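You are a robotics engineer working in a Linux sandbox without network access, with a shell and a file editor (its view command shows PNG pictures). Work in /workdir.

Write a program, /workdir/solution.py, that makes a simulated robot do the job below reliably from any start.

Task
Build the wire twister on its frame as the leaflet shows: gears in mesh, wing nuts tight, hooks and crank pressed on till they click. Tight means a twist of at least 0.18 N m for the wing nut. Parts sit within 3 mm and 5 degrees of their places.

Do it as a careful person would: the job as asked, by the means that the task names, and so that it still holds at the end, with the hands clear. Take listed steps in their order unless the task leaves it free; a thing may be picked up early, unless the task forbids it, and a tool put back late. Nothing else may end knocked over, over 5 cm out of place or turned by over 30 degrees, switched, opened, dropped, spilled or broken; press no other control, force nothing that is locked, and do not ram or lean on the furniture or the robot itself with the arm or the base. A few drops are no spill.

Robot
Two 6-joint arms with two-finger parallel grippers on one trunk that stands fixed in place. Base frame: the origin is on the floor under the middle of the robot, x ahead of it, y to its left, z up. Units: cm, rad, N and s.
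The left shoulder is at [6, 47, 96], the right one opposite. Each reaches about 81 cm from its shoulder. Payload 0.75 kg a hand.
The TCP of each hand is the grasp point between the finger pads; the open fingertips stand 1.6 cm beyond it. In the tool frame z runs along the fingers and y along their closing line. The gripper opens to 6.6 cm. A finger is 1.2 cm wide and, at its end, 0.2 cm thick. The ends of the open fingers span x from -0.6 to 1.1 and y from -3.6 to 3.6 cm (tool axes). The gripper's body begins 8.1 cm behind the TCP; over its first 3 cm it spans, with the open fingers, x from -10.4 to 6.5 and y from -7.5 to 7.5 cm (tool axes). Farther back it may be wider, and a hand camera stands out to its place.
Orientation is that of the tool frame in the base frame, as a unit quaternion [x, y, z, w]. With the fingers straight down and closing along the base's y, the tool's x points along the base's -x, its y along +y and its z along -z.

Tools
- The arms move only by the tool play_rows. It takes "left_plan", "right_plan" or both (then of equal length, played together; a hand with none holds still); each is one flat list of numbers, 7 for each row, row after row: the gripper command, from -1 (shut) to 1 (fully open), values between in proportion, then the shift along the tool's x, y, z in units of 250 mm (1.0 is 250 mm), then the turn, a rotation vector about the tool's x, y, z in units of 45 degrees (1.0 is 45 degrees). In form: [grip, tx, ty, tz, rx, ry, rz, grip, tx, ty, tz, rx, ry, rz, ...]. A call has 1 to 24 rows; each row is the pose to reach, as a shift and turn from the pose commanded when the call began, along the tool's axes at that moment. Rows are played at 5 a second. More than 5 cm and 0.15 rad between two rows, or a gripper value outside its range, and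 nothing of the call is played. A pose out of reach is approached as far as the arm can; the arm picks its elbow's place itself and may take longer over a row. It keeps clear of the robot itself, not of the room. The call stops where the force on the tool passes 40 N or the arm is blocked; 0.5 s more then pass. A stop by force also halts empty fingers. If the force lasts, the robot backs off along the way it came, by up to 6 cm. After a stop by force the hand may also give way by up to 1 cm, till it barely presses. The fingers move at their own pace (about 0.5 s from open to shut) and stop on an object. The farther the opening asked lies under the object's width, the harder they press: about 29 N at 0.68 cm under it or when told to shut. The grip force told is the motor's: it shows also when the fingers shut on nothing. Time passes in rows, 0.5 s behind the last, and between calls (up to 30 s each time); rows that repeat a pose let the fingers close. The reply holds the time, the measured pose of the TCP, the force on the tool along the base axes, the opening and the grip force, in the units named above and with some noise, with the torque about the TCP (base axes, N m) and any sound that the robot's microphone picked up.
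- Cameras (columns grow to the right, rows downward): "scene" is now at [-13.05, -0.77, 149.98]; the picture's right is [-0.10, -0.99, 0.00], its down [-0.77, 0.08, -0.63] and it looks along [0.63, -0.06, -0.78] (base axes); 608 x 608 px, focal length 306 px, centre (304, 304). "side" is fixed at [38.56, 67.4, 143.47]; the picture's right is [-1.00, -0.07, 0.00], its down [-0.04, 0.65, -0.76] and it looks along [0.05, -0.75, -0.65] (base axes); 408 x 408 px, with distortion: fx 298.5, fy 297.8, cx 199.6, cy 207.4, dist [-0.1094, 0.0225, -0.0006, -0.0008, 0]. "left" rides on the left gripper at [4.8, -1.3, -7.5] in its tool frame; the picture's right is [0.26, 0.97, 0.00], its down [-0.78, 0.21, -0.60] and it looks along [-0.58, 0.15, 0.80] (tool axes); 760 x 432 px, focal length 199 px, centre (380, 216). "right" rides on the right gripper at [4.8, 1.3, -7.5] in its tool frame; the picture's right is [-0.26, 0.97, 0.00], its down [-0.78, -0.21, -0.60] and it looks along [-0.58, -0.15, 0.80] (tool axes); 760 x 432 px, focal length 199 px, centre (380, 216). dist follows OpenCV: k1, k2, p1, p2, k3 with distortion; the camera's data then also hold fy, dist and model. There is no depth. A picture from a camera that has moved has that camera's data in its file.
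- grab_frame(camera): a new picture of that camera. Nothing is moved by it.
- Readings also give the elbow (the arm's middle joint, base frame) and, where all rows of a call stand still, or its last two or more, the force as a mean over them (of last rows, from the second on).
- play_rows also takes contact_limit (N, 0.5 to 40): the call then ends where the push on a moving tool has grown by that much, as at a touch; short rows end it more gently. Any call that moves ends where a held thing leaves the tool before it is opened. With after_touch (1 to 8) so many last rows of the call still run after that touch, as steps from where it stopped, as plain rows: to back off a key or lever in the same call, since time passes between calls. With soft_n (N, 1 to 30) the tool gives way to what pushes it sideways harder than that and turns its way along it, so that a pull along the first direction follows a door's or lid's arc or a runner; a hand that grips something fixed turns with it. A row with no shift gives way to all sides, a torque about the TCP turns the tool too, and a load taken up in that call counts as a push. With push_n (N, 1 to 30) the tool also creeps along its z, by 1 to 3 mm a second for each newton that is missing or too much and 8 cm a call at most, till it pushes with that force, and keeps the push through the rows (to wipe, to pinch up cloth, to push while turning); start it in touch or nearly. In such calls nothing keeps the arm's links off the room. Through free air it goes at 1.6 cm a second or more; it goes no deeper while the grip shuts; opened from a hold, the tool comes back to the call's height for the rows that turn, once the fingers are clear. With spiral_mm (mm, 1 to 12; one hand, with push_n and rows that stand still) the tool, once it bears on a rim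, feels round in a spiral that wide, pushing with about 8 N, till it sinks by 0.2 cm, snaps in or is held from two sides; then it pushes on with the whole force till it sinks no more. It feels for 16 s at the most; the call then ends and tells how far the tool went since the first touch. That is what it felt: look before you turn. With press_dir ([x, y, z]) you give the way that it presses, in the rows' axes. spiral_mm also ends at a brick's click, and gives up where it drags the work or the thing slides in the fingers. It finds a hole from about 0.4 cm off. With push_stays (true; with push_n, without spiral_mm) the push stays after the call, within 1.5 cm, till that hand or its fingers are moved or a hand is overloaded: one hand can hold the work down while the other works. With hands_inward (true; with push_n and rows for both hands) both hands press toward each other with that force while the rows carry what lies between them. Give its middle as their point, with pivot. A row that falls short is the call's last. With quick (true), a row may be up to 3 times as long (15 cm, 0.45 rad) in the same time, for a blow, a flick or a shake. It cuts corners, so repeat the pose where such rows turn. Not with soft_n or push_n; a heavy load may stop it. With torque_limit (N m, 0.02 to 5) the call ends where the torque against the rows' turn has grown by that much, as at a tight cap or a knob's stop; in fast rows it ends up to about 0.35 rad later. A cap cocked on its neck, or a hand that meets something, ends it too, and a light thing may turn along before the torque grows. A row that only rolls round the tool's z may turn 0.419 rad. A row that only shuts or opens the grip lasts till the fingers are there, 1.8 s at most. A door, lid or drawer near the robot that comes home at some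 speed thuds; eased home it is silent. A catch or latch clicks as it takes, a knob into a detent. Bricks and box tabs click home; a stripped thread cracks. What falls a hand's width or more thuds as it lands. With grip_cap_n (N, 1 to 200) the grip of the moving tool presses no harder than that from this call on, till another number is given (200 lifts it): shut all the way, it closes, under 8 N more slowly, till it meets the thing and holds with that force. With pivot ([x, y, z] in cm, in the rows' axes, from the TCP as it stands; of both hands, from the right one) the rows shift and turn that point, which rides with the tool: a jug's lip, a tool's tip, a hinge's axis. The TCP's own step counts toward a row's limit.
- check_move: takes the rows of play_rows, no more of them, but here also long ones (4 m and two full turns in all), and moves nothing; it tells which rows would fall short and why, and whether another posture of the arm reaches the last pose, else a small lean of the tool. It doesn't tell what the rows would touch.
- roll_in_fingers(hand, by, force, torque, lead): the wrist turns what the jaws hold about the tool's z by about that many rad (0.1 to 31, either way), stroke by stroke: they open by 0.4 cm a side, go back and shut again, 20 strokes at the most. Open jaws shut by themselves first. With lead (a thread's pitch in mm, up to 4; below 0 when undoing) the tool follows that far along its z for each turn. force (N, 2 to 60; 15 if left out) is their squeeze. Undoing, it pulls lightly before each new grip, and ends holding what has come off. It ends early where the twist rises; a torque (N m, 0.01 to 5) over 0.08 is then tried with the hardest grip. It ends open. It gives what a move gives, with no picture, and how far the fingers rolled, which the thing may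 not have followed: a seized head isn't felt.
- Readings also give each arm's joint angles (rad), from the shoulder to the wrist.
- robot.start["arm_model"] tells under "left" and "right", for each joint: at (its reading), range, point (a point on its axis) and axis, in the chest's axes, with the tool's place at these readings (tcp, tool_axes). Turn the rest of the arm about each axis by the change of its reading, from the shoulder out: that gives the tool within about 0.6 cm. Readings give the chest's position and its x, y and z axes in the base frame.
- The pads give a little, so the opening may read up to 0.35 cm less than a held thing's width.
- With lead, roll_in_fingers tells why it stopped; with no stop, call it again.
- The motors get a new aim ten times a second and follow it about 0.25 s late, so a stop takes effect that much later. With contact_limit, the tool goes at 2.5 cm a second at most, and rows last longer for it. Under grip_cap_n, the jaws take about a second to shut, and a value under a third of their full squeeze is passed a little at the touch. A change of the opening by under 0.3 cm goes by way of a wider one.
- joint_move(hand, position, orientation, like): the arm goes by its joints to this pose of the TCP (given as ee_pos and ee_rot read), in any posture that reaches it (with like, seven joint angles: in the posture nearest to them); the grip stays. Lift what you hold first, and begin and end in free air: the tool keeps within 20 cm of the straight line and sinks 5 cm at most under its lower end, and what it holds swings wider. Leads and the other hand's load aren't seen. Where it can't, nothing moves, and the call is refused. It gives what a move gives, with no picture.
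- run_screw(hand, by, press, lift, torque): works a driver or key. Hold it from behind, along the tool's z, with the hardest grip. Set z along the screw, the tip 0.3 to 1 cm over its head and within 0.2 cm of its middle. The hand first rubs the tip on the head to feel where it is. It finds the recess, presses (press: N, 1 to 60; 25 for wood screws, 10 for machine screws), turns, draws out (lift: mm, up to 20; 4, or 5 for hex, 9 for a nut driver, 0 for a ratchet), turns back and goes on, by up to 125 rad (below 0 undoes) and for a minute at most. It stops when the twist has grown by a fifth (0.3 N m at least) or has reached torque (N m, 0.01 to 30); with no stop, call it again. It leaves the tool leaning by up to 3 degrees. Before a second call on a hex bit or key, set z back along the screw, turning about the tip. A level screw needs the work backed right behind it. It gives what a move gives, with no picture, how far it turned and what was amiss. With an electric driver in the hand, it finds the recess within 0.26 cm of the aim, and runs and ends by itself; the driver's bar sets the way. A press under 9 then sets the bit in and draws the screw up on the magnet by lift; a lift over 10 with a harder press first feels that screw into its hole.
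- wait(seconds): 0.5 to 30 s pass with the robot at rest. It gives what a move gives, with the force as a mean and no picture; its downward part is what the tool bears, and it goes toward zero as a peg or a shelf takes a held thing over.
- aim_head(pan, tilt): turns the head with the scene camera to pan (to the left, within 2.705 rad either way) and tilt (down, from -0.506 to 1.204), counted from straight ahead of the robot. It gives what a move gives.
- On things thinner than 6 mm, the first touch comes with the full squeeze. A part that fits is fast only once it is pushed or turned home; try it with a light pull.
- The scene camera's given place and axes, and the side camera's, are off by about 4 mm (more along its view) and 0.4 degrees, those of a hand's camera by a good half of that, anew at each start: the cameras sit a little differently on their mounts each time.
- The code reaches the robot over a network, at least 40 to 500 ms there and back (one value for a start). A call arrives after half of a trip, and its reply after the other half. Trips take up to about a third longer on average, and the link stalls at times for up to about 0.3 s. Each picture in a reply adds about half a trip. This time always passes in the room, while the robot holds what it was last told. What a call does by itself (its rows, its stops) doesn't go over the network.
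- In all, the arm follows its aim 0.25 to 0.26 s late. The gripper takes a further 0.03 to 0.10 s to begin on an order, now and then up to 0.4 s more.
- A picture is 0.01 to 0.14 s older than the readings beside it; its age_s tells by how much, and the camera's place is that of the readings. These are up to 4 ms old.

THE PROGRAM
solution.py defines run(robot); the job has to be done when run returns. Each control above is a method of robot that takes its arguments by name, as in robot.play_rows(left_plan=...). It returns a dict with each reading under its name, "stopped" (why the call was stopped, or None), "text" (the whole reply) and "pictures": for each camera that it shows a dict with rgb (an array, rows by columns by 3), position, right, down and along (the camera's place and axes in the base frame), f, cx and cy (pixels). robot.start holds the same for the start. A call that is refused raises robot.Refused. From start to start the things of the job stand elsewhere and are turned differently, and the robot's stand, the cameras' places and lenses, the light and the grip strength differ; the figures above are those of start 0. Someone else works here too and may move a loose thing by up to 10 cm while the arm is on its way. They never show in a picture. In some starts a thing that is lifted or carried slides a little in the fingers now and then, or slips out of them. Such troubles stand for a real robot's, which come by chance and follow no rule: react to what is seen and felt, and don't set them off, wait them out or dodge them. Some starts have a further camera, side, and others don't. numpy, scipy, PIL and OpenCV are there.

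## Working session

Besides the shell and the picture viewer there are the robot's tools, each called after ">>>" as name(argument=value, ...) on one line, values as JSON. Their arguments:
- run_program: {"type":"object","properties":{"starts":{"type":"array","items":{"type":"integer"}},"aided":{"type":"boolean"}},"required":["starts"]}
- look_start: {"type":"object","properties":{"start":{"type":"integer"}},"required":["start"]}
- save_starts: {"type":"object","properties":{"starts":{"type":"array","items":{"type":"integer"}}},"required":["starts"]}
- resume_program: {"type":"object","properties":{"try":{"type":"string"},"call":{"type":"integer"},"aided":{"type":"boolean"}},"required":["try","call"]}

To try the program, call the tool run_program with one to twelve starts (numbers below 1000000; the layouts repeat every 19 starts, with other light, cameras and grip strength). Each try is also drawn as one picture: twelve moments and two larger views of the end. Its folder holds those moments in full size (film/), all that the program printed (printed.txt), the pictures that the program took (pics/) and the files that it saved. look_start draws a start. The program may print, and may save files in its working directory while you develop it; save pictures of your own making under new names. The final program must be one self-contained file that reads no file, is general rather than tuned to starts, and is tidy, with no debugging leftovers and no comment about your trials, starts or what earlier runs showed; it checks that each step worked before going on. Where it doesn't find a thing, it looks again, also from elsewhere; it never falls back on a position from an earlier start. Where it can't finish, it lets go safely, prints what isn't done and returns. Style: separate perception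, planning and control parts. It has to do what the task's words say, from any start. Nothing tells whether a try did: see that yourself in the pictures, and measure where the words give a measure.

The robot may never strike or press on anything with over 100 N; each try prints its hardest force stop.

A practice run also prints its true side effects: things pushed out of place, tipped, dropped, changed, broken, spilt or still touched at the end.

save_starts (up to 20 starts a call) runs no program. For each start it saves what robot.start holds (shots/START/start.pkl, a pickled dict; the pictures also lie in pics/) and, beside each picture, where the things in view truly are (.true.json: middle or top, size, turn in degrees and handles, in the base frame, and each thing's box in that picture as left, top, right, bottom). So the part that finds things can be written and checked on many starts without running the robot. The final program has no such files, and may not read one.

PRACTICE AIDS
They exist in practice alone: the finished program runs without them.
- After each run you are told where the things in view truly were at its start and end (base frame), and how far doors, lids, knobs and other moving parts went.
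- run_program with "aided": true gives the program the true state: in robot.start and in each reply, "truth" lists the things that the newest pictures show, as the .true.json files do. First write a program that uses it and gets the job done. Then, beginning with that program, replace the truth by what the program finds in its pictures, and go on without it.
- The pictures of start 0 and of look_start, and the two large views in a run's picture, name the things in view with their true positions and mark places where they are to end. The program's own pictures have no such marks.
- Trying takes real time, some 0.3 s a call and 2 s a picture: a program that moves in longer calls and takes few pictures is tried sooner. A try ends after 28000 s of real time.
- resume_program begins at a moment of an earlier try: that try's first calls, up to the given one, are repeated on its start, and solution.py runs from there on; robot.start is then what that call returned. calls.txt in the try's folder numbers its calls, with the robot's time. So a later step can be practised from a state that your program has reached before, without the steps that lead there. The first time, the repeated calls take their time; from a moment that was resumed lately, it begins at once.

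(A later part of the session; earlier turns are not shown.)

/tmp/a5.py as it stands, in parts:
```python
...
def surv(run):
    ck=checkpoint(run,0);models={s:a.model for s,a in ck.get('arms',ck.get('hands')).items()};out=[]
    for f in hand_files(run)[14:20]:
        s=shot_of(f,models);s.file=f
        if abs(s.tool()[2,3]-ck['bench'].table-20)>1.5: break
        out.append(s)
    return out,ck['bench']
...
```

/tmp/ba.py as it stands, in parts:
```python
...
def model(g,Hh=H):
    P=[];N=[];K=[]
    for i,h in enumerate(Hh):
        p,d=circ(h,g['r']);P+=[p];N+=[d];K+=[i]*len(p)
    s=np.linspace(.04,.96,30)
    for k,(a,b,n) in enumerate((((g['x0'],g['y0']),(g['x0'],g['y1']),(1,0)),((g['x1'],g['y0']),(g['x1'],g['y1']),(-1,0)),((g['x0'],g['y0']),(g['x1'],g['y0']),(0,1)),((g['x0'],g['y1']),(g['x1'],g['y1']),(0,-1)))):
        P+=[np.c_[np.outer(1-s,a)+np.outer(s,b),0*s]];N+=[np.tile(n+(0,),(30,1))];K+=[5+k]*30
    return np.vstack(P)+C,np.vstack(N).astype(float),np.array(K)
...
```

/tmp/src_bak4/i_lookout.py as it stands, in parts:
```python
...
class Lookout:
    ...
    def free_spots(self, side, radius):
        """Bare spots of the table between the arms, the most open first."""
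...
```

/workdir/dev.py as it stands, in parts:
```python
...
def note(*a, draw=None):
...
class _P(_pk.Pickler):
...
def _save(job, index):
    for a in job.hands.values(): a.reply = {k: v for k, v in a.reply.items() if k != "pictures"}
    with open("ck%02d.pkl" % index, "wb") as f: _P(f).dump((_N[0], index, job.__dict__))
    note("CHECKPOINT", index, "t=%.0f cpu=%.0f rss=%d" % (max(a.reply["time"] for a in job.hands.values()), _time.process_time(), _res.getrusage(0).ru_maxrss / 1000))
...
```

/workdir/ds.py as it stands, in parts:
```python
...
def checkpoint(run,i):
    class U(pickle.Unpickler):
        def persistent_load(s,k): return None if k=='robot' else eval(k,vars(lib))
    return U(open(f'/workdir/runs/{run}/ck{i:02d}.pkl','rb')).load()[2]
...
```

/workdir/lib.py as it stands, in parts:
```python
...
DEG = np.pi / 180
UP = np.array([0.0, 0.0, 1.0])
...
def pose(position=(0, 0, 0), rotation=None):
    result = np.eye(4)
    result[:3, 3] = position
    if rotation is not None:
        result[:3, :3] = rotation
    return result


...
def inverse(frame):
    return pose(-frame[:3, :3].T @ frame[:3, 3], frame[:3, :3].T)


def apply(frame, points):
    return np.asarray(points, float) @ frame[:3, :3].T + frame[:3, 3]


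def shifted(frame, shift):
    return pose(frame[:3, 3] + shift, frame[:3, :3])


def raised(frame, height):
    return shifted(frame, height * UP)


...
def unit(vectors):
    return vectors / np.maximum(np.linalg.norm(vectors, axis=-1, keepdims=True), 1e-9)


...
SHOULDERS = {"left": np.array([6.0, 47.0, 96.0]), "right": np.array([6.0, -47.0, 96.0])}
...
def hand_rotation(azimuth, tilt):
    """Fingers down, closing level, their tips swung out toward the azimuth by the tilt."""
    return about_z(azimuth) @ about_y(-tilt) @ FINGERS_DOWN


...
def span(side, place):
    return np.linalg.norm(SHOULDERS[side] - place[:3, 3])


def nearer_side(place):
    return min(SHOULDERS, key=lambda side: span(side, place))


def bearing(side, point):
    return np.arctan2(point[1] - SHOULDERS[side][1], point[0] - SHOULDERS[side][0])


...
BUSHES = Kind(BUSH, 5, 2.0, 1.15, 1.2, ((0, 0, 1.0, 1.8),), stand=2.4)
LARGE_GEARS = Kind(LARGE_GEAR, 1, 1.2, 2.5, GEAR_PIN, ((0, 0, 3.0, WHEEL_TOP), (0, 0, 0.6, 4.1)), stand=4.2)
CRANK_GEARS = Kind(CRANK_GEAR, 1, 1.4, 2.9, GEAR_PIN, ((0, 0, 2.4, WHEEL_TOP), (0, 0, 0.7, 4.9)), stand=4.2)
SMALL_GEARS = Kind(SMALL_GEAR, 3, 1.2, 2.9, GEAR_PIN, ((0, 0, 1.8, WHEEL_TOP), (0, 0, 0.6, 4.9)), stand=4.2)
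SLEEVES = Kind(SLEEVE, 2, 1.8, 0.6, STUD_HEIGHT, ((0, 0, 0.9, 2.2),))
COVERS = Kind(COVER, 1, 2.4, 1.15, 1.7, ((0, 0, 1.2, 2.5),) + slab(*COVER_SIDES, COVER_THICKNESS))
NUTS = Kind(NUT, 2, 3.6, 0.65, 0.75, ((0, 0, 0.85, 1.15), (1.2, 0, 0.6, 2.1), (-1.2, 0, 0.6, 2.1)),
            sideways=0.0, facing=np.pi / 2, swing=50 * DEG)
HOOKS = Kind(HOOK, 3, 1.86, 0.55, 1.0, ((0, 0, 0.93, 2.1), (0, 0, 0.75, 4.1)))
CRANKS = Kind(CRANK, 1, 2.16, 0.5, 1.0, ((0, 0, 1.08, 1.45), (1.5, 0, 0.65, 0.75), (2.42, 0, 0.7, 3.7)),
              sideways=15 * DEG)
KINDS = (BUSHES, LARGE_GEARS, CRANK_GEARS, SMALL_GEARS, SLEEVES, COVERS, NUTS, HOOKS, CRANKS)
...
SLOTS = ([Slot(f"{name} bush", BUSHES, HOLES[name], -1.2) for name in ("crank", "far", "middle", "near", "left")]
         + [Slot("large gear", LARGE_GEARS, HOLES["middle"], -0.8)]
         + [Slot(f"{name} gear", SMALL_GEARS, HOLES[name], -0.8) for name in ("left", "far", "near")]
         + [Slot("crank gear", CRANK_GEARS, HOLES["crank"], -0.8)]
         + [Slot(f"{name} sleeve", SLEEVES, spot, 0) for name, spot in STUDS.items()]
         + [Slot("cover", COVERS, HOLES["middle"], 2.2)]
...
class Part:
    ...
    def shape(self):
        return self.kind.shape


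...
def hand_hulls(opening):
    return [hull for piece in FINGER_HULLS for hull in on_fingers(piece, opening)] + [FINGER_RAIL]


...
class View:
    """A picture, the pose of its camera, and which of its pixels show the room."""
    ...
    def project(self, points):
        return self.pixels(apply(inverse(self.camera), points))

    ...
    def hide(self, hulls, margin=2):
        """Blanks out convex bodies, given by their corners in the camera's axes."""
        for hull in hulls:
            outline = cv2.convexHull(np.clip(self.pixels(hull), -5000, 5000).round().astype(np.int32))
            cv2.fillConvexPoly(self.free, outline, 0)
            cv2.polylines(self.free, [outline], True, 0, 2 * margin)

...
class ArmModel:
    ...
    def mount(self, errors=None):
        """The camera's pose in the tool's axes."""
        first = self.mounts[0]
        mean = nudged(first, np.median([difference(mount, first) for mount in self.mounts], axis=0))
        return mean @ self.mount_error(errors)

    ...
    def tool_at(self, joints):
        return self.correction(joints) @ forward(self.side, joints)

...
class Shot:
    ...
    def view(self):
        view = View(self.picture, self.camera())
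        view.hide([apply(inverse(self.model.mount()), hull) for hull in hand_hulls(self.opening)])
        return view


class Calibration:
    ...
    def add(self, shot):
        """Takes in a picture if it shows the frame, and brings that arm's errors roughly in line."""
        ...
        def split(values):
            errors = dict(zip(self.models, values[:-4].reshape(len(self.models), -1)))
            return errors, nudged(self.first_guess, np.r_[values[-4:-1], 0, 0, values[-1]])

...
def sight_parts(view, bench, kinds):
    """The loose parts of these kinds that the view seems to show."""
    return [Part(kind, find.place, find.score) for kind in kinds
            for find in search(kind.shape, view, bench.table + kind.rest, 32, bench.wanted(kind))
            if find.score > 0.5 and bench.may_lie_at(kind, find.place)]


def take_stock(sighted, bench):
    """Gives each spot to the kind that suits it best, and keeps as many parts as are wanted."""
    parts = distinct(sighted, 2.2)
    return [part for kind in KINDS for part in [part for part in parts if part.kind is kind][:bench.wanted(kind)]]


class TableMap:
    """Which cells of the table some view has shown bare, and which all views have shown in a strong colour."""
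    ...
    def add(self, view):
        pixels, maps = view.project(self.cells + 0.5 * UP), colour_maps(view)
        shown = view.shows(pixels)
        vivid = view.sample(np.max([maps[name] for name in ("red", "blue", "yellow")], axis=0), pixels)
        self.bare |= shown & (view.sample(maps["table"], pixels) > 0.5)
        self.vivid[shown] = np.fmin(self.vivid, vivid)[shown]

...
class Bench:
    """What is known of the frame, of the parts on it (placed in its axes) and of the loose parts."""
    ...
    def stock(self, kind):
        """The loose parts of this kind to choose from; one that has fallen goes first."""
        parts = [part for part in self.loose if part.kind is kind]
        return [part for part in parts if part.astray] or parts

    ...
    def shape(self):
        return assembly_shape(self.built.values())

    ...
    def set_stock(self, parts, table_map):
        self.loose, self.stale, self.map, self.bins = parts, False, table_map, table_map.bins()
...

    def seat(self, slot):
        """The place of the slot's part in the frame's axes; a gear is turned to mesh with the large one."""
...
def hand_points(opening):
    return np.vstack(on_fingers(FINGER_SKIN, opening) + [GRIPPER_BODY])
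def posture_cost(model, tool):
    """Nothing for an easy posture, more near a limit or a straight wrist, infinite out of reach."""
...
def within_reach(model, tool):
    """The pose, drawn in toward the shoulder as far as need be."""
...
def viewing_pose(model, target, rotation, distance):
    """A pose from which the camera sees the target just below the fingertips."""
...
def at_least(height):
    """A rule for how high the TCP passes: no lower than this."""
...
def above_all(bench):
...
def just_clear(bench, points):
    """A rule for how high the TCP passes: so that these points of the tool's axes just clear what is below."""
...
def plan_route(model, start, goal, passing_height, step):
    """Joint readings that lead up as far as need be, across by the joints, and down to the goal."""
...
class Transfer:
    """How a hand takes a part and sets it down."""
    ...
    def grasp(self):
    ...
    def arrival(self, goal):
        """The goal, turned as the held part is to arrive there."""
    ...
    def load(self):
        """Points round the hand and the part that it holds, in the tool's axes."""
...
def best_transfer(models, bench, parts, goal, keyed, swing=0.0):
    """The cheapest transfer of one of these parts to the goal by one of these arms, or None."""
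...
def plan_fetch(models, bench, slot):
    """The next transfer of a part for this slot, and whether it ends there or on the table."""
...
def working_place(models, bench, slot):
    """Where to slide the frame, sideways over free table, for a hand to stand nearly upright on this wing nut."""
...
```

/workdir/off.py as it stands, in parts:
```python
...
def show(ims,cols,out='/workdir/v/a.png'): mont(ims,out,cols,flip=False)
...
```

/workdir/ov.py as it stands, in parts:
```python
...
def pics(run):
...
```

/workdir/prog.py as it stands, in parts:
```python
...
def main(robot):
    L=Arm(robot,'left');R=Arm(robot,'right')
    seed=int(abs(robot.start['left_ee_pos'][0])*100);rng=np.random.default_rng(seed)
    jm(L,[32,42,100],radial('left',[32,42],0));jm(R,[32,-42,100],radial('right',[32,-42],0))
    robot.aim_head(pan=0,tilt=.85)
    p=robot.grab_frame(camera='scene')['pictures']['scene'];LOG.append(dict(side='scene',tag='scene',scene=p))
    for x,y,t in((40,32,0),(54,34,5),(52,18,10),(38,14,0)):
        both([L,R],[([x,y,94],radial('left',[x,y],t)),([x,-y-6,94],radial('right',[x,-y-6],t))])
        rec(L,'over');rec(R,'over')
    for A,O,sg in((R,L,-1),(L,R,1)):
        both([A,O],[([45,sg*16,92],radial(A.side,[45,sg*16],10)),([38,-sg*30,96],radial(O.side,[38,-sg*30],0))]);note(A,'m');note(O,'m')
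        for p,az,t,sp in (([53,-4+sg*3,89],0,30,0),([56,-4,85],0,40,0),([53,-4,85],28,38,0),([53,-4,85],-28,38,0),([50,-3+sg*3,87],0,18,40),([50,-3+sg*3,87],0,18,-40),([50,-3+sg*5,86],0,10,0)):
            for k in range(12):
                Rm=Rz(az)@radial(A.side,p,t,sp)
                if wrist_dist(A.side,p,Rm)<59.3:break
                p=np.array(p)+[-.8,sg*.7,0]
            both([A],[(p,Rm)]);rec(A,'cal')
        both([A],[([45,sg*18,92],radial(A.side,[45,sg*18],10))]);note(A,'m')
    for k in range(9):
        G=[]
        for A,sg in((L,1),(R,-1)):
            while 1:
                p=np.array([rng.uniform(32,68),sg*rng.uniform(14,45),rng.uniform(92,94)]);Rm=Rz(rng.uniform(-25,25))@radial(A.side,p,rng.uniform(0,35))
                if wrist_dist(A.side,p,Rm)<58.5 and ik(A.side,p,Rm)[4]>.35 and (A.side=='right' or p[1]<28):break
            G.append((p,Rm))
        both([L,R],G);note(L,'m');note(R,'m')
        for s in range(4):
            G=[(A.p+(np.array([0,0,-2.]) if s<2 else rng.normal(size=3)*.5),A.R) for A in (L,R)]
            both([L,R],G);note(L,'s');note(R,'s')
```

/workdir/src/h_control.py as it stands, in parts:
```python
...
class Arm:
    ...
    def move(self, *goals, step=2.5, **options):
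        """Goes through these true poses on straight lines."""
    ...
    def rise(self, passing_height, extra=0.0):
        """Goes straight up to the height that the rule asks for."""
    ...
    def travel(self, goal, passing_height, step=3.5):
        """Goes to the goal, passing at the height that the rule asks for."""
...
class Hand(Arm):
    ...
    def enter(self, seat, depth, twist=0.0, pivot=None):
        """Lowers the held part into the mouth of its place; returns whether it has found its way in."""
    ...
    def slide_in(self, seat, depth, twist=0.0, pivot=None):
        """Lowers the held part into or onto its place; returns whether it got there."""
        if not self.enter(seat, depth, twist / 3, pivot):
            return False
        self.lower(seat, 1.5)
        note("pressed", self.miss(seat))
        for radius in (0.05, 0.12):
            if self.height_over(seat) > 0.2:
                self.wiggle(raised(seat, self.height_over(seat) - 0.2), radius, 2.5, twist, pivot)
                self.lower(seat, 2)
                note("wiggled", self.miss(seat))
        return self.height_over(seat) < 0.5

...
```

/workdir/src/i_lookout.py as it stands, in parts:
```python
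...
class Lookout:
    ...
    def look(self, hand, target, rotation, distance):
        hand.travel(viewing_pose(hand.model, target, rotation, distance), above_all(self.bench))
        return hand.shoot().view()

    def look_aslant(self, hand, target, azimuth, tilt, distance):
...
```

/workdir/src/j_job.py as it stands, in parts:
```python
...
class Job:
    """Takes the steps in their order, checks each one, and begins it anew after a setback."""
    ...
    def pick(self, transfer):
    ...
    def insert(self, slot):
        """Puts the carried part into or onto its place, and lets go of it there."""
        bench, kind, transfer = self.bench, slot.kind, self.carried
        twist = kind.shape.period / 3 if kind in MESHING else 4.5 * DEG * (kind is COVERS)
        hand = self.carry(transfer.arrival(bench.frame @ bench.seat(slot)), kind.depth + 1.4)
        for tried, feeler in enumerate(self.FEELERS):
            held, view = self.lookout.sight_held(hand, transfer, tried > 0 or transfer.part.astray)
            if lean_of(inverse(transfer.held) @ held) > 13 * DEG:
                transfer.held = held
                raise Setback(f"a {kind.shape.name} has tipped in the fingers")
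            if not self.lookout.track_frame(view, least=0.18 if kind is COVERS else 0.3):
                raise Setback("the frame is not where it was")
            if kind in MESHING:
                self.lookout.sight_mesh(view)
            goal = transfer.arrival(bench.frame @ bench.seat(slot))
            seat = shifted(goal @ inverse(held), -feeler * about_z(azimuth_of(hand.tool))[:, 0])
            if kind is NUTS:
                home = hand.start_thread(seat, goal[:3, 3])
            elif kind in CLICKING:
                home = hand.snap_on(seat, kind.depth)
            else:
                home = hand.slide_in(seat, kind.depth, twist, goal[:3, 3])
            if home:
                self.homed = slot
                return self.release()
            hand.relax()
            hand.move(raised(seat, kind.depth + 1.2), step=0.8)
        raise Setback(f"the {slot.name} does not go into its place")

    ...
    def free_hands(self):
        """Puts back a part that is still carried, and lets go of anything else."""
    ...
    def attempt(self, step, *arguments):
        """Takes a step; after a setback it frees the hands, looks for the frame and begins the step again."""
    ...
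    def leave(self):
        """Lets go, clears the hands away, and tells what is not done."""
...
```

```bash
cd /workdir; python3 - <<'E'
def sub(path, old, new):
    s=open(path).read()
    assert s.count(old)==1, (path, old, s.count(old))
    open(path,'w').write(s.replace(old,new))
sub('src/h_control.py',"self.enter(seat, depth, twist / 3, pivot)","self.enter(seat, depth, min(twist, 1.5 * DEG), pivot)")
sub('src/j_job.py',"4.5 * DEG * (kind is COVERS)","1.5 * DEG * (kind is COVERS)")
sub('src/i_lookout.py','''        hand.travel(viewing_pose(hand.model, target, rotation, distance), above_all(self.bench))
''','''        tool = viewing_pose(hand.model, target, rotation, distance)
        lack = just_clear(self.bench, hand_points(hand.grip))(tool) - tool[2, 3]
        hand.travel(within_reach(hand.model, raised(tool, max(lack, 0))), above_all(self.bench))
''')
E
cat > /tmp/x_drop.py <<'E'

def experiment(robot):
    job = Job(robot); bench, look = job.bench, job.lookout
    job.attempt(look.calibrate); job.attempt(look.survey); _save(job, 1)
    seed = int(abs(robot.start["left_ee_pos"][0]) * 100); rng = np.random.default_rng(seed)
    mode = MODES.get(seed, None)
    if mode is None: mode = int(open("/tmp/drop_mode").read()) if False else seed % 2
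    B, L, C, S, SL, N, H, K = BUSHES, LARGE_GEARS, CRANK_GEARS, SMALL_GEARS, SLEEVES, NUTS, HOOKS, CRANKS
    plan = [(B, "rack", 0, 0), (B, "table", 0, 0), (B, "table", -60, 0), (B, "frame", 0, 0), (B, "table", -70, 9), (L, "table", 0, 0), (S, "table", 0, 0),
            (S, "table", -65, 3), (S, "frame", 0, 0), (C, "table", -20, 6), (SL, "table", -55, 0), (SL, "frame", 0, 0), (N, "table", -65, 2), (N, "table", -30, 9),
            (H, "table", -60, 0), (H, "table", 0, 0), (H, "frame", 0, 0), (K, "table", -65, 3)]
    data = []
    for kind, where, pitch, extra in plan:
        try:
            parts = [p for p in bench.loose if p.kind is kind and not p.astray]
            if not parts: continue
            side = nearer_side(parts[0].place)
            if where == "table":
                spots = sorted(bench.free_spots(4.5)[:14], key=lambda f: span(side, f.place)); spot = spots[0].place
            elif where == "frame": spot = bench.frame @ pose((rng.uniform(-5, 1), rng.uniform(-8, 4), 0))
            else: spot = shifted(parts[0].place, np.r_[rng.uniform(-2, 2, 2), 0.6])
            tr = best_transfer(job.models, bench, parts, raised(spot, 6 if where == "table" else 5), False)
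            if tr is None: note("NO PLAN", kind.shape.name); continue
            job.pick(tr); hand = job.hands[tr.side]
            place = tr.arrival(spot); tool = place @ inverse(tr.held)
            if pitch:
                t = np.clip(tr.tilt + pitch * DEG, -62 * DEG, 1)
                opts = [(posture_cost(hand.model, g) + .1 * abs(a), g) for a in np.arange(-130, 131, 10) * DEG for g in [pose(tool[:3, 3] + 5 * UP, hand_rotation(bearing(tr.side, tool[:3, 3]) + a, t))]]
                tool = min(opts, key=lambda o: o[0])[1]; tool = raised(tool, -5)
            rule = just_clear(bench, tr.load()); tool = raised(tool, rule(tool) - tool[2, 3] + extra)
            hand.travel(tool, rule, 2.5)
            clue = (hand.tool @ tr.held)[:3, 3]; job.carried = None
            hand.grip = tr.width + 2; hand.move(shifted(hand.tool, np.r_[3 * unit(SHOULDERS[tr.side][:2] - tool[:2, 3]), 1.5]))
            hand.rise(at_least(bench.table + 14)); hand.grip = 0
            def shots(target, looks):
                out = []
                for a, t, d in looks:
                    v = look.look_aslant(hand, target, a, t, d); out.append(dict(call=v.call, camera=v.camera, side=v.side, opening=v.opening))
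                return out
            far = shots(np.r_[clue[:2], spot[2, 3] + 1], ((-40, 20, 24), (40, 20, 24), (0, 5, 24)))
            known = [p.place[:2, 3] for p in bench.loose if p.kind is kind]
            word = kind.shape.name if "gear" in kind.shape.name else kind.shape.name.split()[-1]
            cands = [t for t in _TRUTH if word in t["name"] and (kind is not K or "gear" not in t["name"]) and all(np.linalg.norm(np.array(t["centre"][:2]) - k) > 0.9 for k in known)]
            t = min(cands, key=lambda t: np.linalg.norm(np.array(t["centre"][:2]) - clue[:2])) if cands else None
            target = np.array(t["centre"], float) if t else np.r_[clue[:2], spot[2, 3] + 1]
            note("DROP", len(data), kind.shape.name, where, pitch, extra, clue, t and (t["centre"], t["tilt"]))
            f = _io.BytesIO(); _P(f).dump(bench)
            close = shots(target, ((0, 10, 14), (-55, 30, 14), (55, 30, 14)))
            data.append(dict(kind=KINDS.index(kind), where=where, clue=clue, truth=t, far=far, close=close, bench=f.getvalue()))
            _pk.dump(data, open("drops.pkl", "wb"))
            bench.loose.append(Part(kind, pose(target - UP), astray=True))
            Bench.stock = lambda s, k: [p for p in s.loose if p.kind is k and not p.astray]
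        except Setback as e:
            note("SETBACK", e); job.free_hands(); bench.loose = [p for p in bench.loose if p is not tr.part]
    job.leave()
MODES = {}
E
./build.sh dev.py /tmp/x_drop.py; python3 - <<'E'
import sys;sys.path.insert(0,'/workdir')
from ds import *
sys.path.insert(0,'/tmp')
from a5 import surv
# dry run of the new planner
for run in ('033_start37','033_start39'):
    shots,b0=surv(run);b=Bench();b.frame=b0.frame;b.table=b0.table;tm=TableMap(b.table);S=[]
    t=time.time()
    for s in shots: v=s.view();S+=sight_parts(v,b,KINDS);tm.add(v)
    b.set_stock(take_stock(S,b),tm);print(len(b.loose),len(b.bins),[f.place[:2,3].tolist() for f in b.free_spots(3)[:8]],'%.0fs'%(time.time()-t))
    M=[shots[3].model,shots[0].model];home=b.frame;o=[];t=time.time()
    for slot in SLOTS:
        k=slot.kind;b.frame=working_place(M,b,slot) if k is NUTS else home;tag=''
        for _ in range(3):
            tr,final=plan_fetch(M,b,slot);b.loose.remove(tr.part);tr.held=inverse(tr.hold)
            m=[m for m in M if m.side==tr.side][0]
            path=plan_route(m,raised(tr.grasp(),2.2),raised(tr.end@tr.hold,k.depth+1.4),just_clear(b,tr.load()),2.5)
            z=[(m.tool_at(q)@tr.held)[2,3]-b.table for q in path];worst=max(posture_cost(m,m.tool_at(q)) for q in path)
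            tag+='%s%.0f/%.1f z%.0f-%.0f n%d%s '%(tr.side[0],tr.tilt/DEG,tr.cost,np.median(z),max(z),len(path),'!' if worst>1 else '')
            if final: break
            b.loose.append(Part(k,tr.end))
        b.built[slot]=Part(k,b.seat(slot));o.append(slot.name+':'+tag)
    print(' '.join(o),'%.0fs'%(time.time()-t))
E
```

```text
19 92 [[40.0, -2.0], [40.0, -6.0], [40.0, 2.0], [40.0, -10.0], [38.0, -13.0], [42.0, 5.0], [37.0, -4.0], [37.0, -17.0]] 13sTraceback (most recent call last):
  File "<stdin>", line 15, in <module>
  File "/workdir/lib.py", line 1380, in plan_fetch
    raise Setback(f"no hand can bring a {kind.shape.name} to its place")
lib.Setback: no hand can bring a bush to its place
```

```bash
cd /workdir; cat > /tmp/dry.py <<'E'
import sys;sys.path.insert(0,'/workdir')
from ds import *
sys.path.insert(0,'/tmp')
from a5 import surv
for run in sys.argv[1:]:
    shots,b0=surv(run);b=Bench();b.frame=b0.frame;b.table=b0.table;tm=TableMap(b.table);S=[]
    t=time.time()
    for s in shots: v=s.view();S+=sight_parts(v,b,KINDS);tm.add(v)
    b.set_stock(take_stock(S,b),tm);print(len(b.loose),len(b.bins),[f.place[:2,3].tolist() for f in b.free_spots(3)[:8]],'%.0fs'%(time.time()-t))
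    M=list({s.model.side:s.model for s in shots}.values());home=b.frame;o=[];t=time.time()
    for slot in SLOTS:
        k=slot.kind;b.frame=working_place(M,b,slot) if k is NUTS else home;tag=''
        for _ in range(3):
            try: tr,final=plan_fetch(M,b,slot)
            except Setback: print(o,slot.name,[m.side for m in M],b.stock(k)[0].place);raise
            b.loose.remove(tr.part);tr.held=inverse(tr.hold)
            m=[m for m in M if m.side==tr.side][0]
            path=plan_route(m,raised(tr.grasp(),2.2),raised(tr.end@tr.hold,k.depth+1.4),just_clear(b,tr.load()),2.5)
            z=[(m.tool_at(q)@tr.held)[2,3]-b.table for q in path];worst=max(posture_cost(m,m.tool_at(q)) for q in path)
            tag+='%s%.0f/%.1f z%.0f-%.0f n%d%s '%(tr.side[0],tr.tilt/DEG,tr.cost,np.median(z),max(z),len(path),'!' if worst>1 else '')
            if final: break
            b.loose.append(Part(k,tr.end))
        b.built[slot]=Part(k,b.seat(slot));o.append(slot.name+':'+tag)
    print(' '.join(o),'%.0fs'%(time.time()-t))
E
python3 /tmp/dry.py 033_start37 2>&1 | tail -12
```

```text
19 92 [[40.0, -2.0], [40.0, -6.0], [40.0, 2.0], [40.0, -10.0], [38.0, -13.0], [42.0, 5.0], [37.0, -4.0], [37.0, -17.0]] 11s
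['crank bush:r18/0.2 z4-4 n16 ', 'far bush:r30/0.7 z4-4 n17 ', 'middle bush:r24/0.5 z4-4 n15 ', 'near bush:l36/1.0 z4-5 n23 '] left bush ['right', 'left'] [[  1.     0.    -0.    75.66]
 [  0.     1.     0.   -20.91]
 [  0.    -0.     1.    74.58]
 [  0.     0.     0.     1.  ]]
Traceback (most recent call last):
  File "/tmp/dry.py", line 14, in <module>
    try: tr,final=plan_fetch(M,b,slot)
                  ~~~~~~~~~~^^^^^^^^^^
  File "/workdir/lib.py", line 1380, in plan_fetch
    raise Setback(f"no hand can bring a {kind.shape.name} to its place")
lib.Setback: no hand can bring a bush to its place
```

```bash
cd /workdir; python3 /tmp/dry.py 033_start39 033_start33 2>&1 | tail -12; cat mont.py | head -30
```

```text
                  ~~~~~~~~~~^^^^^^^^^^
  File "/workdir/lib.py", line 1380, in plan_fetch
    raise Setback(f"no hand can bring a {kind.shape.name} to its place")
lib.Setback: no hand can bring a wing nut to its place

During handling of the above exception, another exception occurred:

Traceback (most recent call last):
  File "/tmp/dry.py", line 15, in <module>
    except Setback: print(o,slot.name,[m.side for m in M],b.stock(k)[0].place);raise
                                                          ~~~~~~~~~~^^^
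IndexError: list index out of range
import cv2,numpy as np,sys,glob
def mont(files,out,cols=2,scale=1,crop=None,flip=True,label=True):
    ims=[]
    for f in files:
        im=cv2.imread(f) if isinstance(f,str) else f
        if flip and im.shape[1]==760: im=im[::-1,::-1]
        if crop: im=im[crop[1]:crop[3],crop[0]:crop[2]]
        im=cv2.resize(im,None,fx=scale,fy=scale,interpolation=cv2.INTER_CUBIC if scale>=1 else cv2.INTER_AREA)
        if label and isinstance(f,str): cv2.putText(im,f.split('/')[-1][:-4],(3,14),0,.5,(0,255,255),1)
        ims.append(im)
    h=max(i.shape[0] for i in ims);w=max(i.shape[1] for i in ims)
    ims=[cv2.copyMakeBorder(i,0,h-i.shape[0],0,w-i.shape[1],0) for i in ims]
    while len(ims)%cols: ims.append(np.zeros_like(ims[0]))
    cv2.imwrite(out,np.vstack([np.hstack(ims[i:i+cols]) for i in range(0,len(ims),cols)]))
def zoom(f,box,s,gamma=1,flip=False,grid=20):
    im=cv2.imread(f) if isinstance(f,str) else f
    x0,y0,x1,y1=[int(b) for b in box]
    im=cv2.copyMakeBorder(im,200,200,200,200,0)[y0+200:y1+200,x0+200:x1+200]
    im=(255*(im/255.)**gamma).astype('u1')
    im=cv2.resize(im,None,fx=s,fy=s,interpolation=cv2.INTER_CUBIC)
    if grid:
      for x in range(-(-x0//grid)*grid,x1,grid):
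        cv2.line(im,((x-x0)*s,0),((x-x0)*s,6),(0,255,255),1);cv2.putText(im,str(x),((x-x0)*s+2,16),0,.35,(0,255,255),1)
        for y in range(-(-y0//grid)*grid,y1,grid): cv2.circle(im,((x-x0)*s,(y-y0)*s),1,(0,0,255),-1)
      for y in range(-(-y0//grid)*grid,y1,grid): cv2.putText(im,str(y),(1,(y-y0)*s+4),0,.35,(0,255,255),1)
    return im
```

```bash
cd /workdir; sed -i 's/^        k=slot.kind;b.frame/        if not b.stock(slot.kind): continue\n        k=slot.kind;b.frame/' /tmp/dry.py; python3 /tmp/dry.py 033_start39 033_start33 033_start40 2>&1 | tail -12
```

```text
18 90 [[40.0, -8.0], [38.0, -1.0], [40.0, -12.0], [38.0, 3.0], [37.0, 8.0], [38.0, -15.0], [38.0, -5.0], [37.0, 12.0]] 13s
crank bush:r15/0.2 z4-4 n11  far bush:r27/0.7 z4-4 n13  middle bush:r27/0.6 z4-4 n12  near bush:l36/1.0 z4-5 n22  left bush:l30/0.7 z4-4 n17  large gear:r24/0.5 z5-5 n14  left gear:r33/1.1 z5-8 n19  far gear:r30/0.9 z5-8 n17  near gear:r15/0.2 z4-8 n19  crank gear:r18/0.3 z4-9 n17  far sleeve:l42/2.2 z4-8 n25  near sleeve:l0/0.0 z4-5 n20 r0/0.0 z5-8 n13  cover:l42/1.4 z8-9 n15  near wing nut:r3/0.5 z6-8 n22  left hook:r33/1.2 z4-9 n24  far hook:r33/1.2 z7-9 n17  near hook:r15/0.5 z4-10 n21  crank:r18/0.8 z7-10 n21  25s
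19 87 [[40.0, -6.0], [40.0, -10.0], [38.0, -13.0], [37.0, -3.0], [40.0, -16.0], [42.0, -3.0], [37.0, -8.0], [45.0, 14.0]] 13s
crank bush:r15/0.2 z4-4 n13  far bush:r27/0.6 z4-4 n17  middle bush:r24/0.4 z4-4 n14  near bush:r36/1.0 z4-4 n17  left bush:l30/0.7 z4-4 n22  large gear:r24/0.4 z4-5 n15  left gear:r36/1.1 z6-8 n18  far gear:r27/0.8 z4-6 n13  near gear:r12/0.2 z5-8 n18  crank gear:r15/0.2 z4-9 n18  far sleeve:l42/2.3 z4-8 n27  near sleeve:l15/0.2 z3-5 n18 r0/0.0 z7-8 n11  cover:l42/1.5 z8-9 n14  near wing nut:r3/0.4 z7-8 n16  far wing nut:r0/0.3 z3-3 n13 l18/0.6 z8-10 n18  left hook:r33/1.2 z5-10 n24  far hook:r30/1.1 z4-9 n28  near hook:r15/0.6 z7-10 n20  crank:r18/0.8 z6-10 n22  32s
19 101 [[40.0, -3.0], [40.0, -7.0], [38.0, -10.0], [42.0, 0.0], [42.0, -10.0], [37.0, -1.0], [43.0, -5.0], [47.0, 12.0]] 11s
crank bush:r15/0.2 z4-4 n15  far bush:r27/0.7 z4-4 n16  middle bush:r36/1.1 z4-4 n16  near bush:l39/1.2 z4-5 n25  left bush:l33/0.9 z4-4 n24  large gear:r24/0.5 z5-5 n14  left gear:r33/1.1 z6-8 n18  far gear:r30/0.9 z5-8 n14  near gear:r15/0.2 z5-8 n17  crank gear:r18/0.3 z4-9 n17  far sleeve:l45/2.6 z3-8 n28  near sleeve:l9/0.1 z3-5 n18 r0/0.0 z6-8 n12  cover:l42/1.6 z9-9 n16  near wing nut:r3/0.3 z8-8 n12  far wing nut:r0/0.2 z3-3 n25 l18/0.6 z8-10 n18  left hook:r33/1.2 z5-10 n22  far hook:r33/1.2 z4-9 n28  near hook:r15/0.6 z4-9 n19  crank:r18/0.8 z7-12 n25  30s
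```

>>> run_program(starts=[44,45,46], aided=true)

```text
start 44: the program ran to its end; ended at 1340 s after 540 calls; force stops 0; side effects: none; picture: runs/034_start44/film.png
truly, at the start (base frame, cm): flanged bush middle [42.3, 28.1, 75.5], turned -111.0 degrees; flanged bush middle [40.5, 23.5, 75.5], turned -111.0 degrees; flanged bush middle [38.7, 18.8, 75.5], turned -111.0 degrees; flanged bush middle [36.9, 14.1, 75.5], turned -111.0 degrees; flanged bush middle [35.1, 9.5, 75.5], turned -111.0 degrees; large gear middle [68.0, -22.5, 76.6], turned -96.0 degrees; small gear middle [58.4, -20.0, 77.0], turned -96.0 degrees; small gear middle [61.1, -26.2, 77.0], turned -96.0 degrees; small gear middle [57.1, -31.6, 77.0], turned -96.0 degrees; crank gear middle [67.0, -31.2, 77.0], turned -96.0 degrees; spacer sleeve middle [49.9, 16.6, 75.1], turned -104.0 degrees; spacer sleeve middle [54.0, 33.1, 75.1], turned -88.0 degrees; gear cover middle [61.7, 15.7, 75.2], turned -80.0 degrees; wing nut middle [36.1, -15.4, 75.0], turned -94.0 degrees; wing nut middle [46.1, -28.6, 75.0], turned -112.0 degrees; wire hook middle [48.4, -36.7, 76.1], turned -112.0 degrees
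truly, at the end (base frame, cm): flanged bush middle [25.3, 13.8, 74.9], turned 81.0 degrees; flanged bush middle [40.7, 9.2, 74.9], turned -142.0 degrees; flanged bush middle [29.1, 15.9, 74.9], turned 126.0 degrees; flanged bush middle [55.4, -7.8, 77.5], turned -135.0 degrees; flanged bush middle [33.0, 30.9, 74.9], turned -88.0 degrees; large gear middle [28.5, -20.6, 76.0], turned -111.0 degrees; small gear middle [38.6, -19.5, 75.9], turned 179.0 degrees; small gear middle [54.3, -1.2, 79.1], turned -62.0 degrees; small gear middle [42.2, -36.7, 75.5], turned -5.0 degrees; crank gear middle [37.6, -43.6, 75.9], turned -79.0 degrees; spacer sleeve middle [34.7, 36.5, 75.1], turned -175.0 degrees; spacer sleeve middle [55.3, -4.6, 77.5], turned -176.0 degrees; gear cover middle [61.7, 15.7, 75.2], turned -80.0 degrees; wing nut middle [37.7, -35.5, 75.0], turned 115.0 degrees; wing nut middle [48.4, -25.7, 75.0], turned -161.0 degrees; wire hook middle [49.8, -32.7, 75.0], turned 33.0 degrees
Not done: crank bush, far bush, middle bush, near bush, left bush, large gear, left gear, far gear, near gear, crank gear, far sleeve, near sleeve, cover, near wing nut, far wing nut, left hook, far hook, near hook, crank.

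start 45: the program ran to its end; ended at 1219 s after 501 calls; force stops 0; side effects: none; picture: runs/034_start45/film.png
truly, at the start (base frame, cm): flanged bush middle [40.8, 27.3, 75.5], turned -92.0 degrees; flanged bush middle [40.6, 22.3, 75.5], turned -92.0 degrees; flanged bush middle [40.4, 17.3, 75.5], turned -92.0 degrees; flanged bush middle [40.2, 12.3, 75.5], turned -92.0 degrees; flanged bush middle [40.0, 7.3, 75.5], turned -92.0 degrees; large gear middle [65.6, -22.6, 76.6], turned -98.0 degrees; small gear middle [56.1, -19.9, 77.0], turned -98.0 degrees; small gear middle [58.7, -26.1, 77.0], turned -98.0 degrees; small gear middle [54.5, -31.4, 77.0], turned -98.0 degrees; crank gear middle [64.4, -31.3, 77.0], turned -98.0 degrees; spacer sleeve middle [47.7, 23.2, 75.1], turned -53.0 degrees; spacer sleeve middle [47.1, 15.6, 75.1], turned -90.0 degrees; gear cover middle [61.4, 16.8, 75.2], turned -96.0 degrees; wing nut middle [42.3, -22.2, 75.0], turned -64.0 degrees; wing nut middle [35.9, -16.9, 75.0], turned -110.0 degrees; wire hook middle [43.6, -33.8, 76.1], turned -86.0 degrees
truly, at the end (base frame, cm): flanged bush middle [40.8, 27.2, 75.5], turned -97.0 degrees; flanged bush middle [37.3, 21.3, 74.9], turned -175.0 degrees; flanged bush middle [39.6, 15.2, 76.1], turned -118.0 degrees; flanged bush middle [54.2, -0.4, 77.5], turned -109.0 degrees; flanged bush middle [29.5, 7.1, 74.9], turned -66.0 degrees; large gear middle [28.4, -14.2, 76.0], turned -57.0 degrees; small gear middle [52.4, -4.7, 77.9], turned 157.0 degrees; small gear middle [18.3, -28.5, 75.5], turned 5.0 degrees; small gear middle [36.1, -10.1, 76.4], turned -67.0 degrees; crank gear middle [32.6, -20.1, 75.9], turned -31.0 degrees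; spacer sleeve middle [27.5, 18.9, 75.1], turned 94.0 degrees; spacer sleeve middle [47.1, 15.6, 75.1], turned -90.0 degrees; gear cover middle [61.4, 16.8, 75.2], turned -96.0 degrees; wing nut middle [33.1, -32.7, 74.7], turned -108.0 degrees; wing nut middle [35.9, -16.9, 75.0], turned -110.0 degrees; wire hook middle [46.2, -26.2, 76.1], turned -79.0 degrees
Not done: crank bush, far bush, middle bush, near bush, left bush, large gear, left gear, far gear, near gear, crank gear, far sleeve, near sleeve, cover, near wing nut, far wing nut, left hook, far hook, near hook, crank.

start 46: the program ran to its end; ended at 433 s after 150 calls; force stops 0; side effects: tw bush4 is still touched; picture: runs/034_start46/film.png
truly, at the start (base frame, cm): flanged bush middle [40.9, 21.1, 75.5], turned -114.0 degrees; flanged bush middle [38.8, 16.6, 75.5], turned -114.0 degrees; flanged bush middle [36.8, 12.0, 75.5], turned -114.0 degrees; flanged bush middle [34.8, 7.4, 75.5], turned -114.0 degrees; flanged bush middle [32.7, 2.9, 75.5], turned -114.0 degrees; large gear middle [63.2, -22.0, 76.6], turned -70.0 degrees; small gear middle [53.5, -24.0, 77.0], turned -70.0 degrees; small gear middle [58.7, -28.3, 77.0], turned -70.0 degrees; small gear middle [57.5, -34.9, 77.0], turned -70.0 degrees; crank gear middle [66.2, -30.3, 77.0], turned -70.0 degrees; spacer sleeve middle [51.1, 26.9, 75.1], turned -84.0 degrees; spacer sleeve middle [58.9, 33.4, 75.1], turned -53.0 degrees; gear cover middle [60.1, 15.2, 75.2], turned -97.0 degrees; wing nut middle [43.6, -15.8, 75.0], turned -95.0 degrees; wing nut middle [43.2, -27.9, 75.0], turned -153.0 degrees; wire hook middle [54.0, -46.7, 76.1], turned -102.0 degrees
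truly, at the end (base frame, cm): flanged bush middle [42.3, 20.6, 76.1], turned -114.0 degrees; flanged bush middle [38.7, 16.7, 75.5], turned -114.0 degrees; flanged bush middle [41.3, 4.3, 74.9], turned -116.0 degrees; flanged bush middle [34.6, 7.5, 75.5], turned -114.0 degrees; flanged bush middle [31.8, 0.8, 79.0], turned 168.0 degrees; large gear middle [63.2, -22.0, 76.6], turned -70.0 degrees; small gear middle [53.5, -24.0, 77.0], turned -70.0 degrees; small gear middle [58.7, -28.3, 77.0], turned -70.0 degrees; small gear middle [57.5, -34.9, 77.0], turned -70.0 degrees; crank gear middle [66.2, -30.3, 77.0], turned -70.0 degrees; spacer sleeve middle [51.1, 26.9, 75.1], turned -84.0 degrees; spacer sleeve middle [58.9, 33.4, 75.1], turned -53.0 degrees; gear cover middle [60.1, 15.2, 75.2], turned -97.0 degrees; wing nut middle [43.6, -15.8, 75.0], turned -95.0 degrees; wing nut middle [43.2, -27.9, 75.0], turned -153.0 degrees; wire hook middle [54.0, -46.7, 76.1], turned -102.0 degrees
] += 1; r = f(**kw)
                    ~^^^^^^
    return self._answer()
           ~~~~~~~~~~~~^^
Refused: row 1 steps farther than a row can; nothing moved
```

```bash
cd /workdir; for s in 44 45 46; do echo == $s; grep "DROP\|SETBACK\|NO PLAN\|TEXT" runs/034_start$s/log.txt | cut -c1-170 | grep -v "heard"; done; tail -32 runs/034_start46/log.txt | cut -c1-200 | head -28
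```

```text
== 44
c67 DROP 0 bush rack 0 0 [37.48 13.25 78.41] ((40.70 9.20 74.90) 180)
c93 DROP 1 bush table 0 0 [32.88 31.16 77.24] ((33.00 30.90 74.90) 0)
c120 DROP 2 bush table -60 0 [33.44 22.71 81.06] ((29.20 16.90 74.90) 180)
c150 DROP 3 bush frame 0 0 [55.27 -7.64 78.52] ((55.40 -7.80 77.50) 0)
c178 DROP 4 bush table -70 9 [33.41 26.04 90.81] ((29.10 15.90 74.90) 180)
c206 DROP 5 large gear table 0 0 [ 34.88 -24.07  77.25] ((34.80 -24.30 76.00) 0)
c235 DROP 6 small gear table 0 0 [ 39.86 -40.97  77.34] ((39.80 -41.30 76.40) 0)
c262 DROP 7 small gear table -65 3 [ 40.08 -19.77  85.76] ((38.30 -19.30 75.90) 45)
c289 DROP 8 small gear frame 0 0 [54.47 -0.81 78.5 ] ((54.30 -1.20 79.10) 0)
c314 DROP 9 crank gear table -20 6 [ 29.41 -44.17  84.31] ((37.60 -43.60 75.90) 126)
c342 DROP 10 sleeve table -55 0 [32.29 41.59 80.48] ((34.70 36.50 75.10) 180)
c368 DROP 11 sleeve frame 0 0 [55.19 -5.97 82.73] ((55.30 -4.60 77.50) 90)
c395 DROP 12 wing nut table -65 2 [ 44.88 -18.92  86.48] ((48.40 -25.70 75.00) 0)
c421 DROP 13 wing nut table -30 9 [ 41.84 -31.47  86.66] ((37.70 -35.50 75.00) 0)
c449 DROP 14 hook table -60 0 [ 40.94 -27.36  81.87] ((49.80 -32.70 75.00) 90)
c476 DROP 15 hook table 0 0 [ 42.23 -29.01  77.35] None
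c504 DROP 16 hook frame 0 0 [57.51 -9.59 80.33] None
c530 DROP 17 crank table -65 3 [ 35.74 -10.43  86.03] None
== 45
c93   TEXT play_rows stopped in row 7 (left hand): the held thing left the tool; the commanded pose is now the measured one
c105 DROP 0 bush rack 0 0 [39.05 20.71 78.16] ((40.90 27.20 75.50) 0)
c132 DROP 1 bush table 0 0 [29.92  8.1  77.1 ] ((29.50 7.10 74.90) 75)
c150   TEXT play_rows stopped in row 13 (left hand): the held thing left the tool; the commanded pose is now the measured one
c150 SETBACK the left arm was stopped on its way
c173 DROP 2 bush frame 0 0 [53.74 -0.41 78.12] ((54.20 -0.40 77.50) 0)
c191   TEXT play_rows stopped in row 14 (left hand): the held thing left the tool; the commanded pose is now the measured one
c191 SETBACK the left arm was stopped on its way
c211 DROP 3 large gear table 0 0 [ 27.85 -12.91  77.09] ((28.20 -12.90 76.10) 0)
c240 DROP 4 small gear table 0 0 [35.85 -9.91 76.99] ((36.10 -10.10 76.40) 0)
c269 DROP 5 small gear table -65 3 [ 24.11 -22.02  86.08] ((18.30 -28.50 75.50) 116)
c270   TEXT play_rows right hand out of reach, approached as far as the arm can: row 8 (row 8: the arm would meet the robot's body; short by 1.6 cm and 0.0 rad)
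c274   TEXT play_rows right hand out of reach, approached as far as the arm can: row 24 (row 24: the arm would meet the robot's body; short by 1.5 cm and 0.0 rad)
c275   TEXT play_rows right hand out of reach, approached as far as the arm can: row 1 (row 1: the arm would meet the robot's body; short by 3.5 cm and 0.017 rad)
c301 DROP 6 small gear frame 0 0 [54.09 -8.39 78.29] ((54.40 -8.50 79.00) 0)
c327 DROP 7 crank gear table -20 6 [ 27.03 -25.18  83.91] ((32.60 -20.10 75.90) 126)
c356 DROP 8 sleeve table -55 0 [28.89 23.68 80.44] ((27.50 18.90 75.10) 180)
c364 NO PLAN sleeve
c385 DROP 9 wing nut table -65 2 [ 26.38 -30.15  84.62] ((33.10 -32.70 74.70) 98)
c393 NO PLAN wing nut
c413 DROP 10 hook table -60 0 [ 41.85 -20.19  81.99] None
c440 DROP 11 hook table 0 0 [ 45.93 -26.11  77.25] ((46.20 -26.20 76.10) 0)
c467 DROP 12 hook frame 0 0 [54.26 -6.   84.64] None
c491 DROP 13 crank table -65 3 [26.52 -2.79 89.84] None
== 46
c103 DROP 0 bush rack 0 0 [43.04 20.4  77.6 ] ((42.40 20.60 76.10) 0)
c131 DROP 1 bush table 0 0 [42.    4.08 77.54] ((41.30 4.30 74.90) 0)
c149   TEXT play_rows left hand out of reach, approached as far as the arm can: row 16 (row 16: the arm would meet the robot's body; short by 0.5 cm and 0.087 rad)
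c141 look 1.06 [-1.4 0.4 -0.0 mm 0.0 -0.0 0.0 deg] #5 T(-6.4 2.2 -0.6 mm yaw -0 tilt 0)
c143 hover 1.15 [0.0 -0.2 -0.4 mm -0.0 -0.0 -0.0 deg] #6 T(-6.5 2.4 -0.2 mm yaw -0 tilt 0)
c147 closed 1.87 [0.1 -0.1 0.4 mm -0.1 -0.0 0.0 deg] [0.31 0.   2.68]
c149   TEXT play_rows left hand out of reach, approached as far as the arm can: row 16 (row 16: the arm would meet the robot's body; short by 0.5 cm and 0.087 rad)
c150 Traceback (most recent call last):
  File "solution.py", line 2239, in run
    (globals().get("experiment") or _run)(_Counted(robot))
    ~~~~~~~~~~~~~~~~~~~~~~~~~~~~~~~~~~~~~^^^^^^^^^^^^^^^^^
  File "solution.py", line 2280, in experiment
    hand.travel(tool, rule, 2.5)
    ~~~~~~~~~~~^^^^^^^^^^^^^^^^^
  File "solution.py", line 1518, in travel
    if not self.trace(plan_route(self.model, self.tool, goal, passing_height, step))[0]:
           ~~~~~~~~~~^^^^^^^^^^^^^^^^^^^^^^^^^^^^^^^^^^^^^^^^^^^^^^^^^^^^^^^^^^^^^^^
  File "solution.py", line 2201, in _tr
    q0 = solve_joints(s.side, s.read); r = _trace(s, path, pushes, dwell, **k)
                                           ~~~~~~^^^^^^^^^^^^^^^^^^^^^^^^^^^^^
  File "solution.py", line 1500, in trace
    return self.play(aims, **options), heading
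           ~~~~~~~~~^^^^^^^^^^^^^^^^^
  File "solution.py", line 1483, in play
    reply = self.robot.play_rows(**{f"{self.side}_plan": [float(value) for value in plan]}, **options)
  File "solution.py", line 2186, in g
    _N[0] += 1; r = f(**kw)
                    ~^^^^^^
    return self._answer()
           ~~~~~~~~~~~~^^
```

```bash
cd /workdir
cat > dr.py <<'E'
"""the self-made drops of run 034"""
from ds import *
from ov import pics
import lib
def drops(run):
    D=pickle.load(open(f'/workdir/runs/{run}/drops.pkl','rb'));P=pics(run);ck=checkpoint(run,1);M={s:h.model for s,h in ck['hands'].items()}
    class U(pickle.Unpickler):
        def persistent_load(s,k): return None if k=='robot' else eval(k,vars(lib))
    def view(s):
        f=P[s['call']];p=json.load(open(f[:-3]+'json'));p['rgb']=cv2.imread(f)[...,::-1];v=View(p,s['camera']);v.raw=p['rgb']
        v.hide([apply(inverse(M[s['side']].mount()),h) for h in hand_hulls(s['opening'])]);return v
    for i,d in enumerate(D):
        d['n']=i;d['run']=run;d['K']=KINDS[d['kind']];d['bench']=U(io.BytesIO(d['bench'])).load();d['view']=view;d['models']=M
    return D
def crop(v,point,half=32,s=3,text=None,gamma=.85):
    c=np.clip(v.project(np.array(point,float)),0,(760,432)).round().astype(int);P=200
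    im=cv2.copyMakeBorder(np.ascontiguousarray(v.raw[...,::-1]),P,P,P,P,0)[c[1]-half+P:c[1]+half+P,c[0]-half+P:c[0]+half+P]
    im=cv2.resize((255*(im/255.)**gamma).astype('u1'),None,fx=s,fy=s,interpolation=cv2.INTER_CUBIC)[::-1,::-1].copy()
    if text: cv2.putText(im,text,(2,12),0,.42,(0,255,255),1)
    return im
E
python3 - <<'E'
import sys;sys.path.insert(0,'/workdir')
from dr import *
ims=[]
for d in drops('034_start44'):
    p=d['truth']['centre'] if d['truth'] else np.r_[d['clue'][:2],75]
    for s in d['close']: ims.append(crop(d['view'](s),p,42,2,'%d %s'%(d['n'],d['truth'] and d['truth']['tilt'])))
show(ims,9)
E
```

```text
(no output)
```

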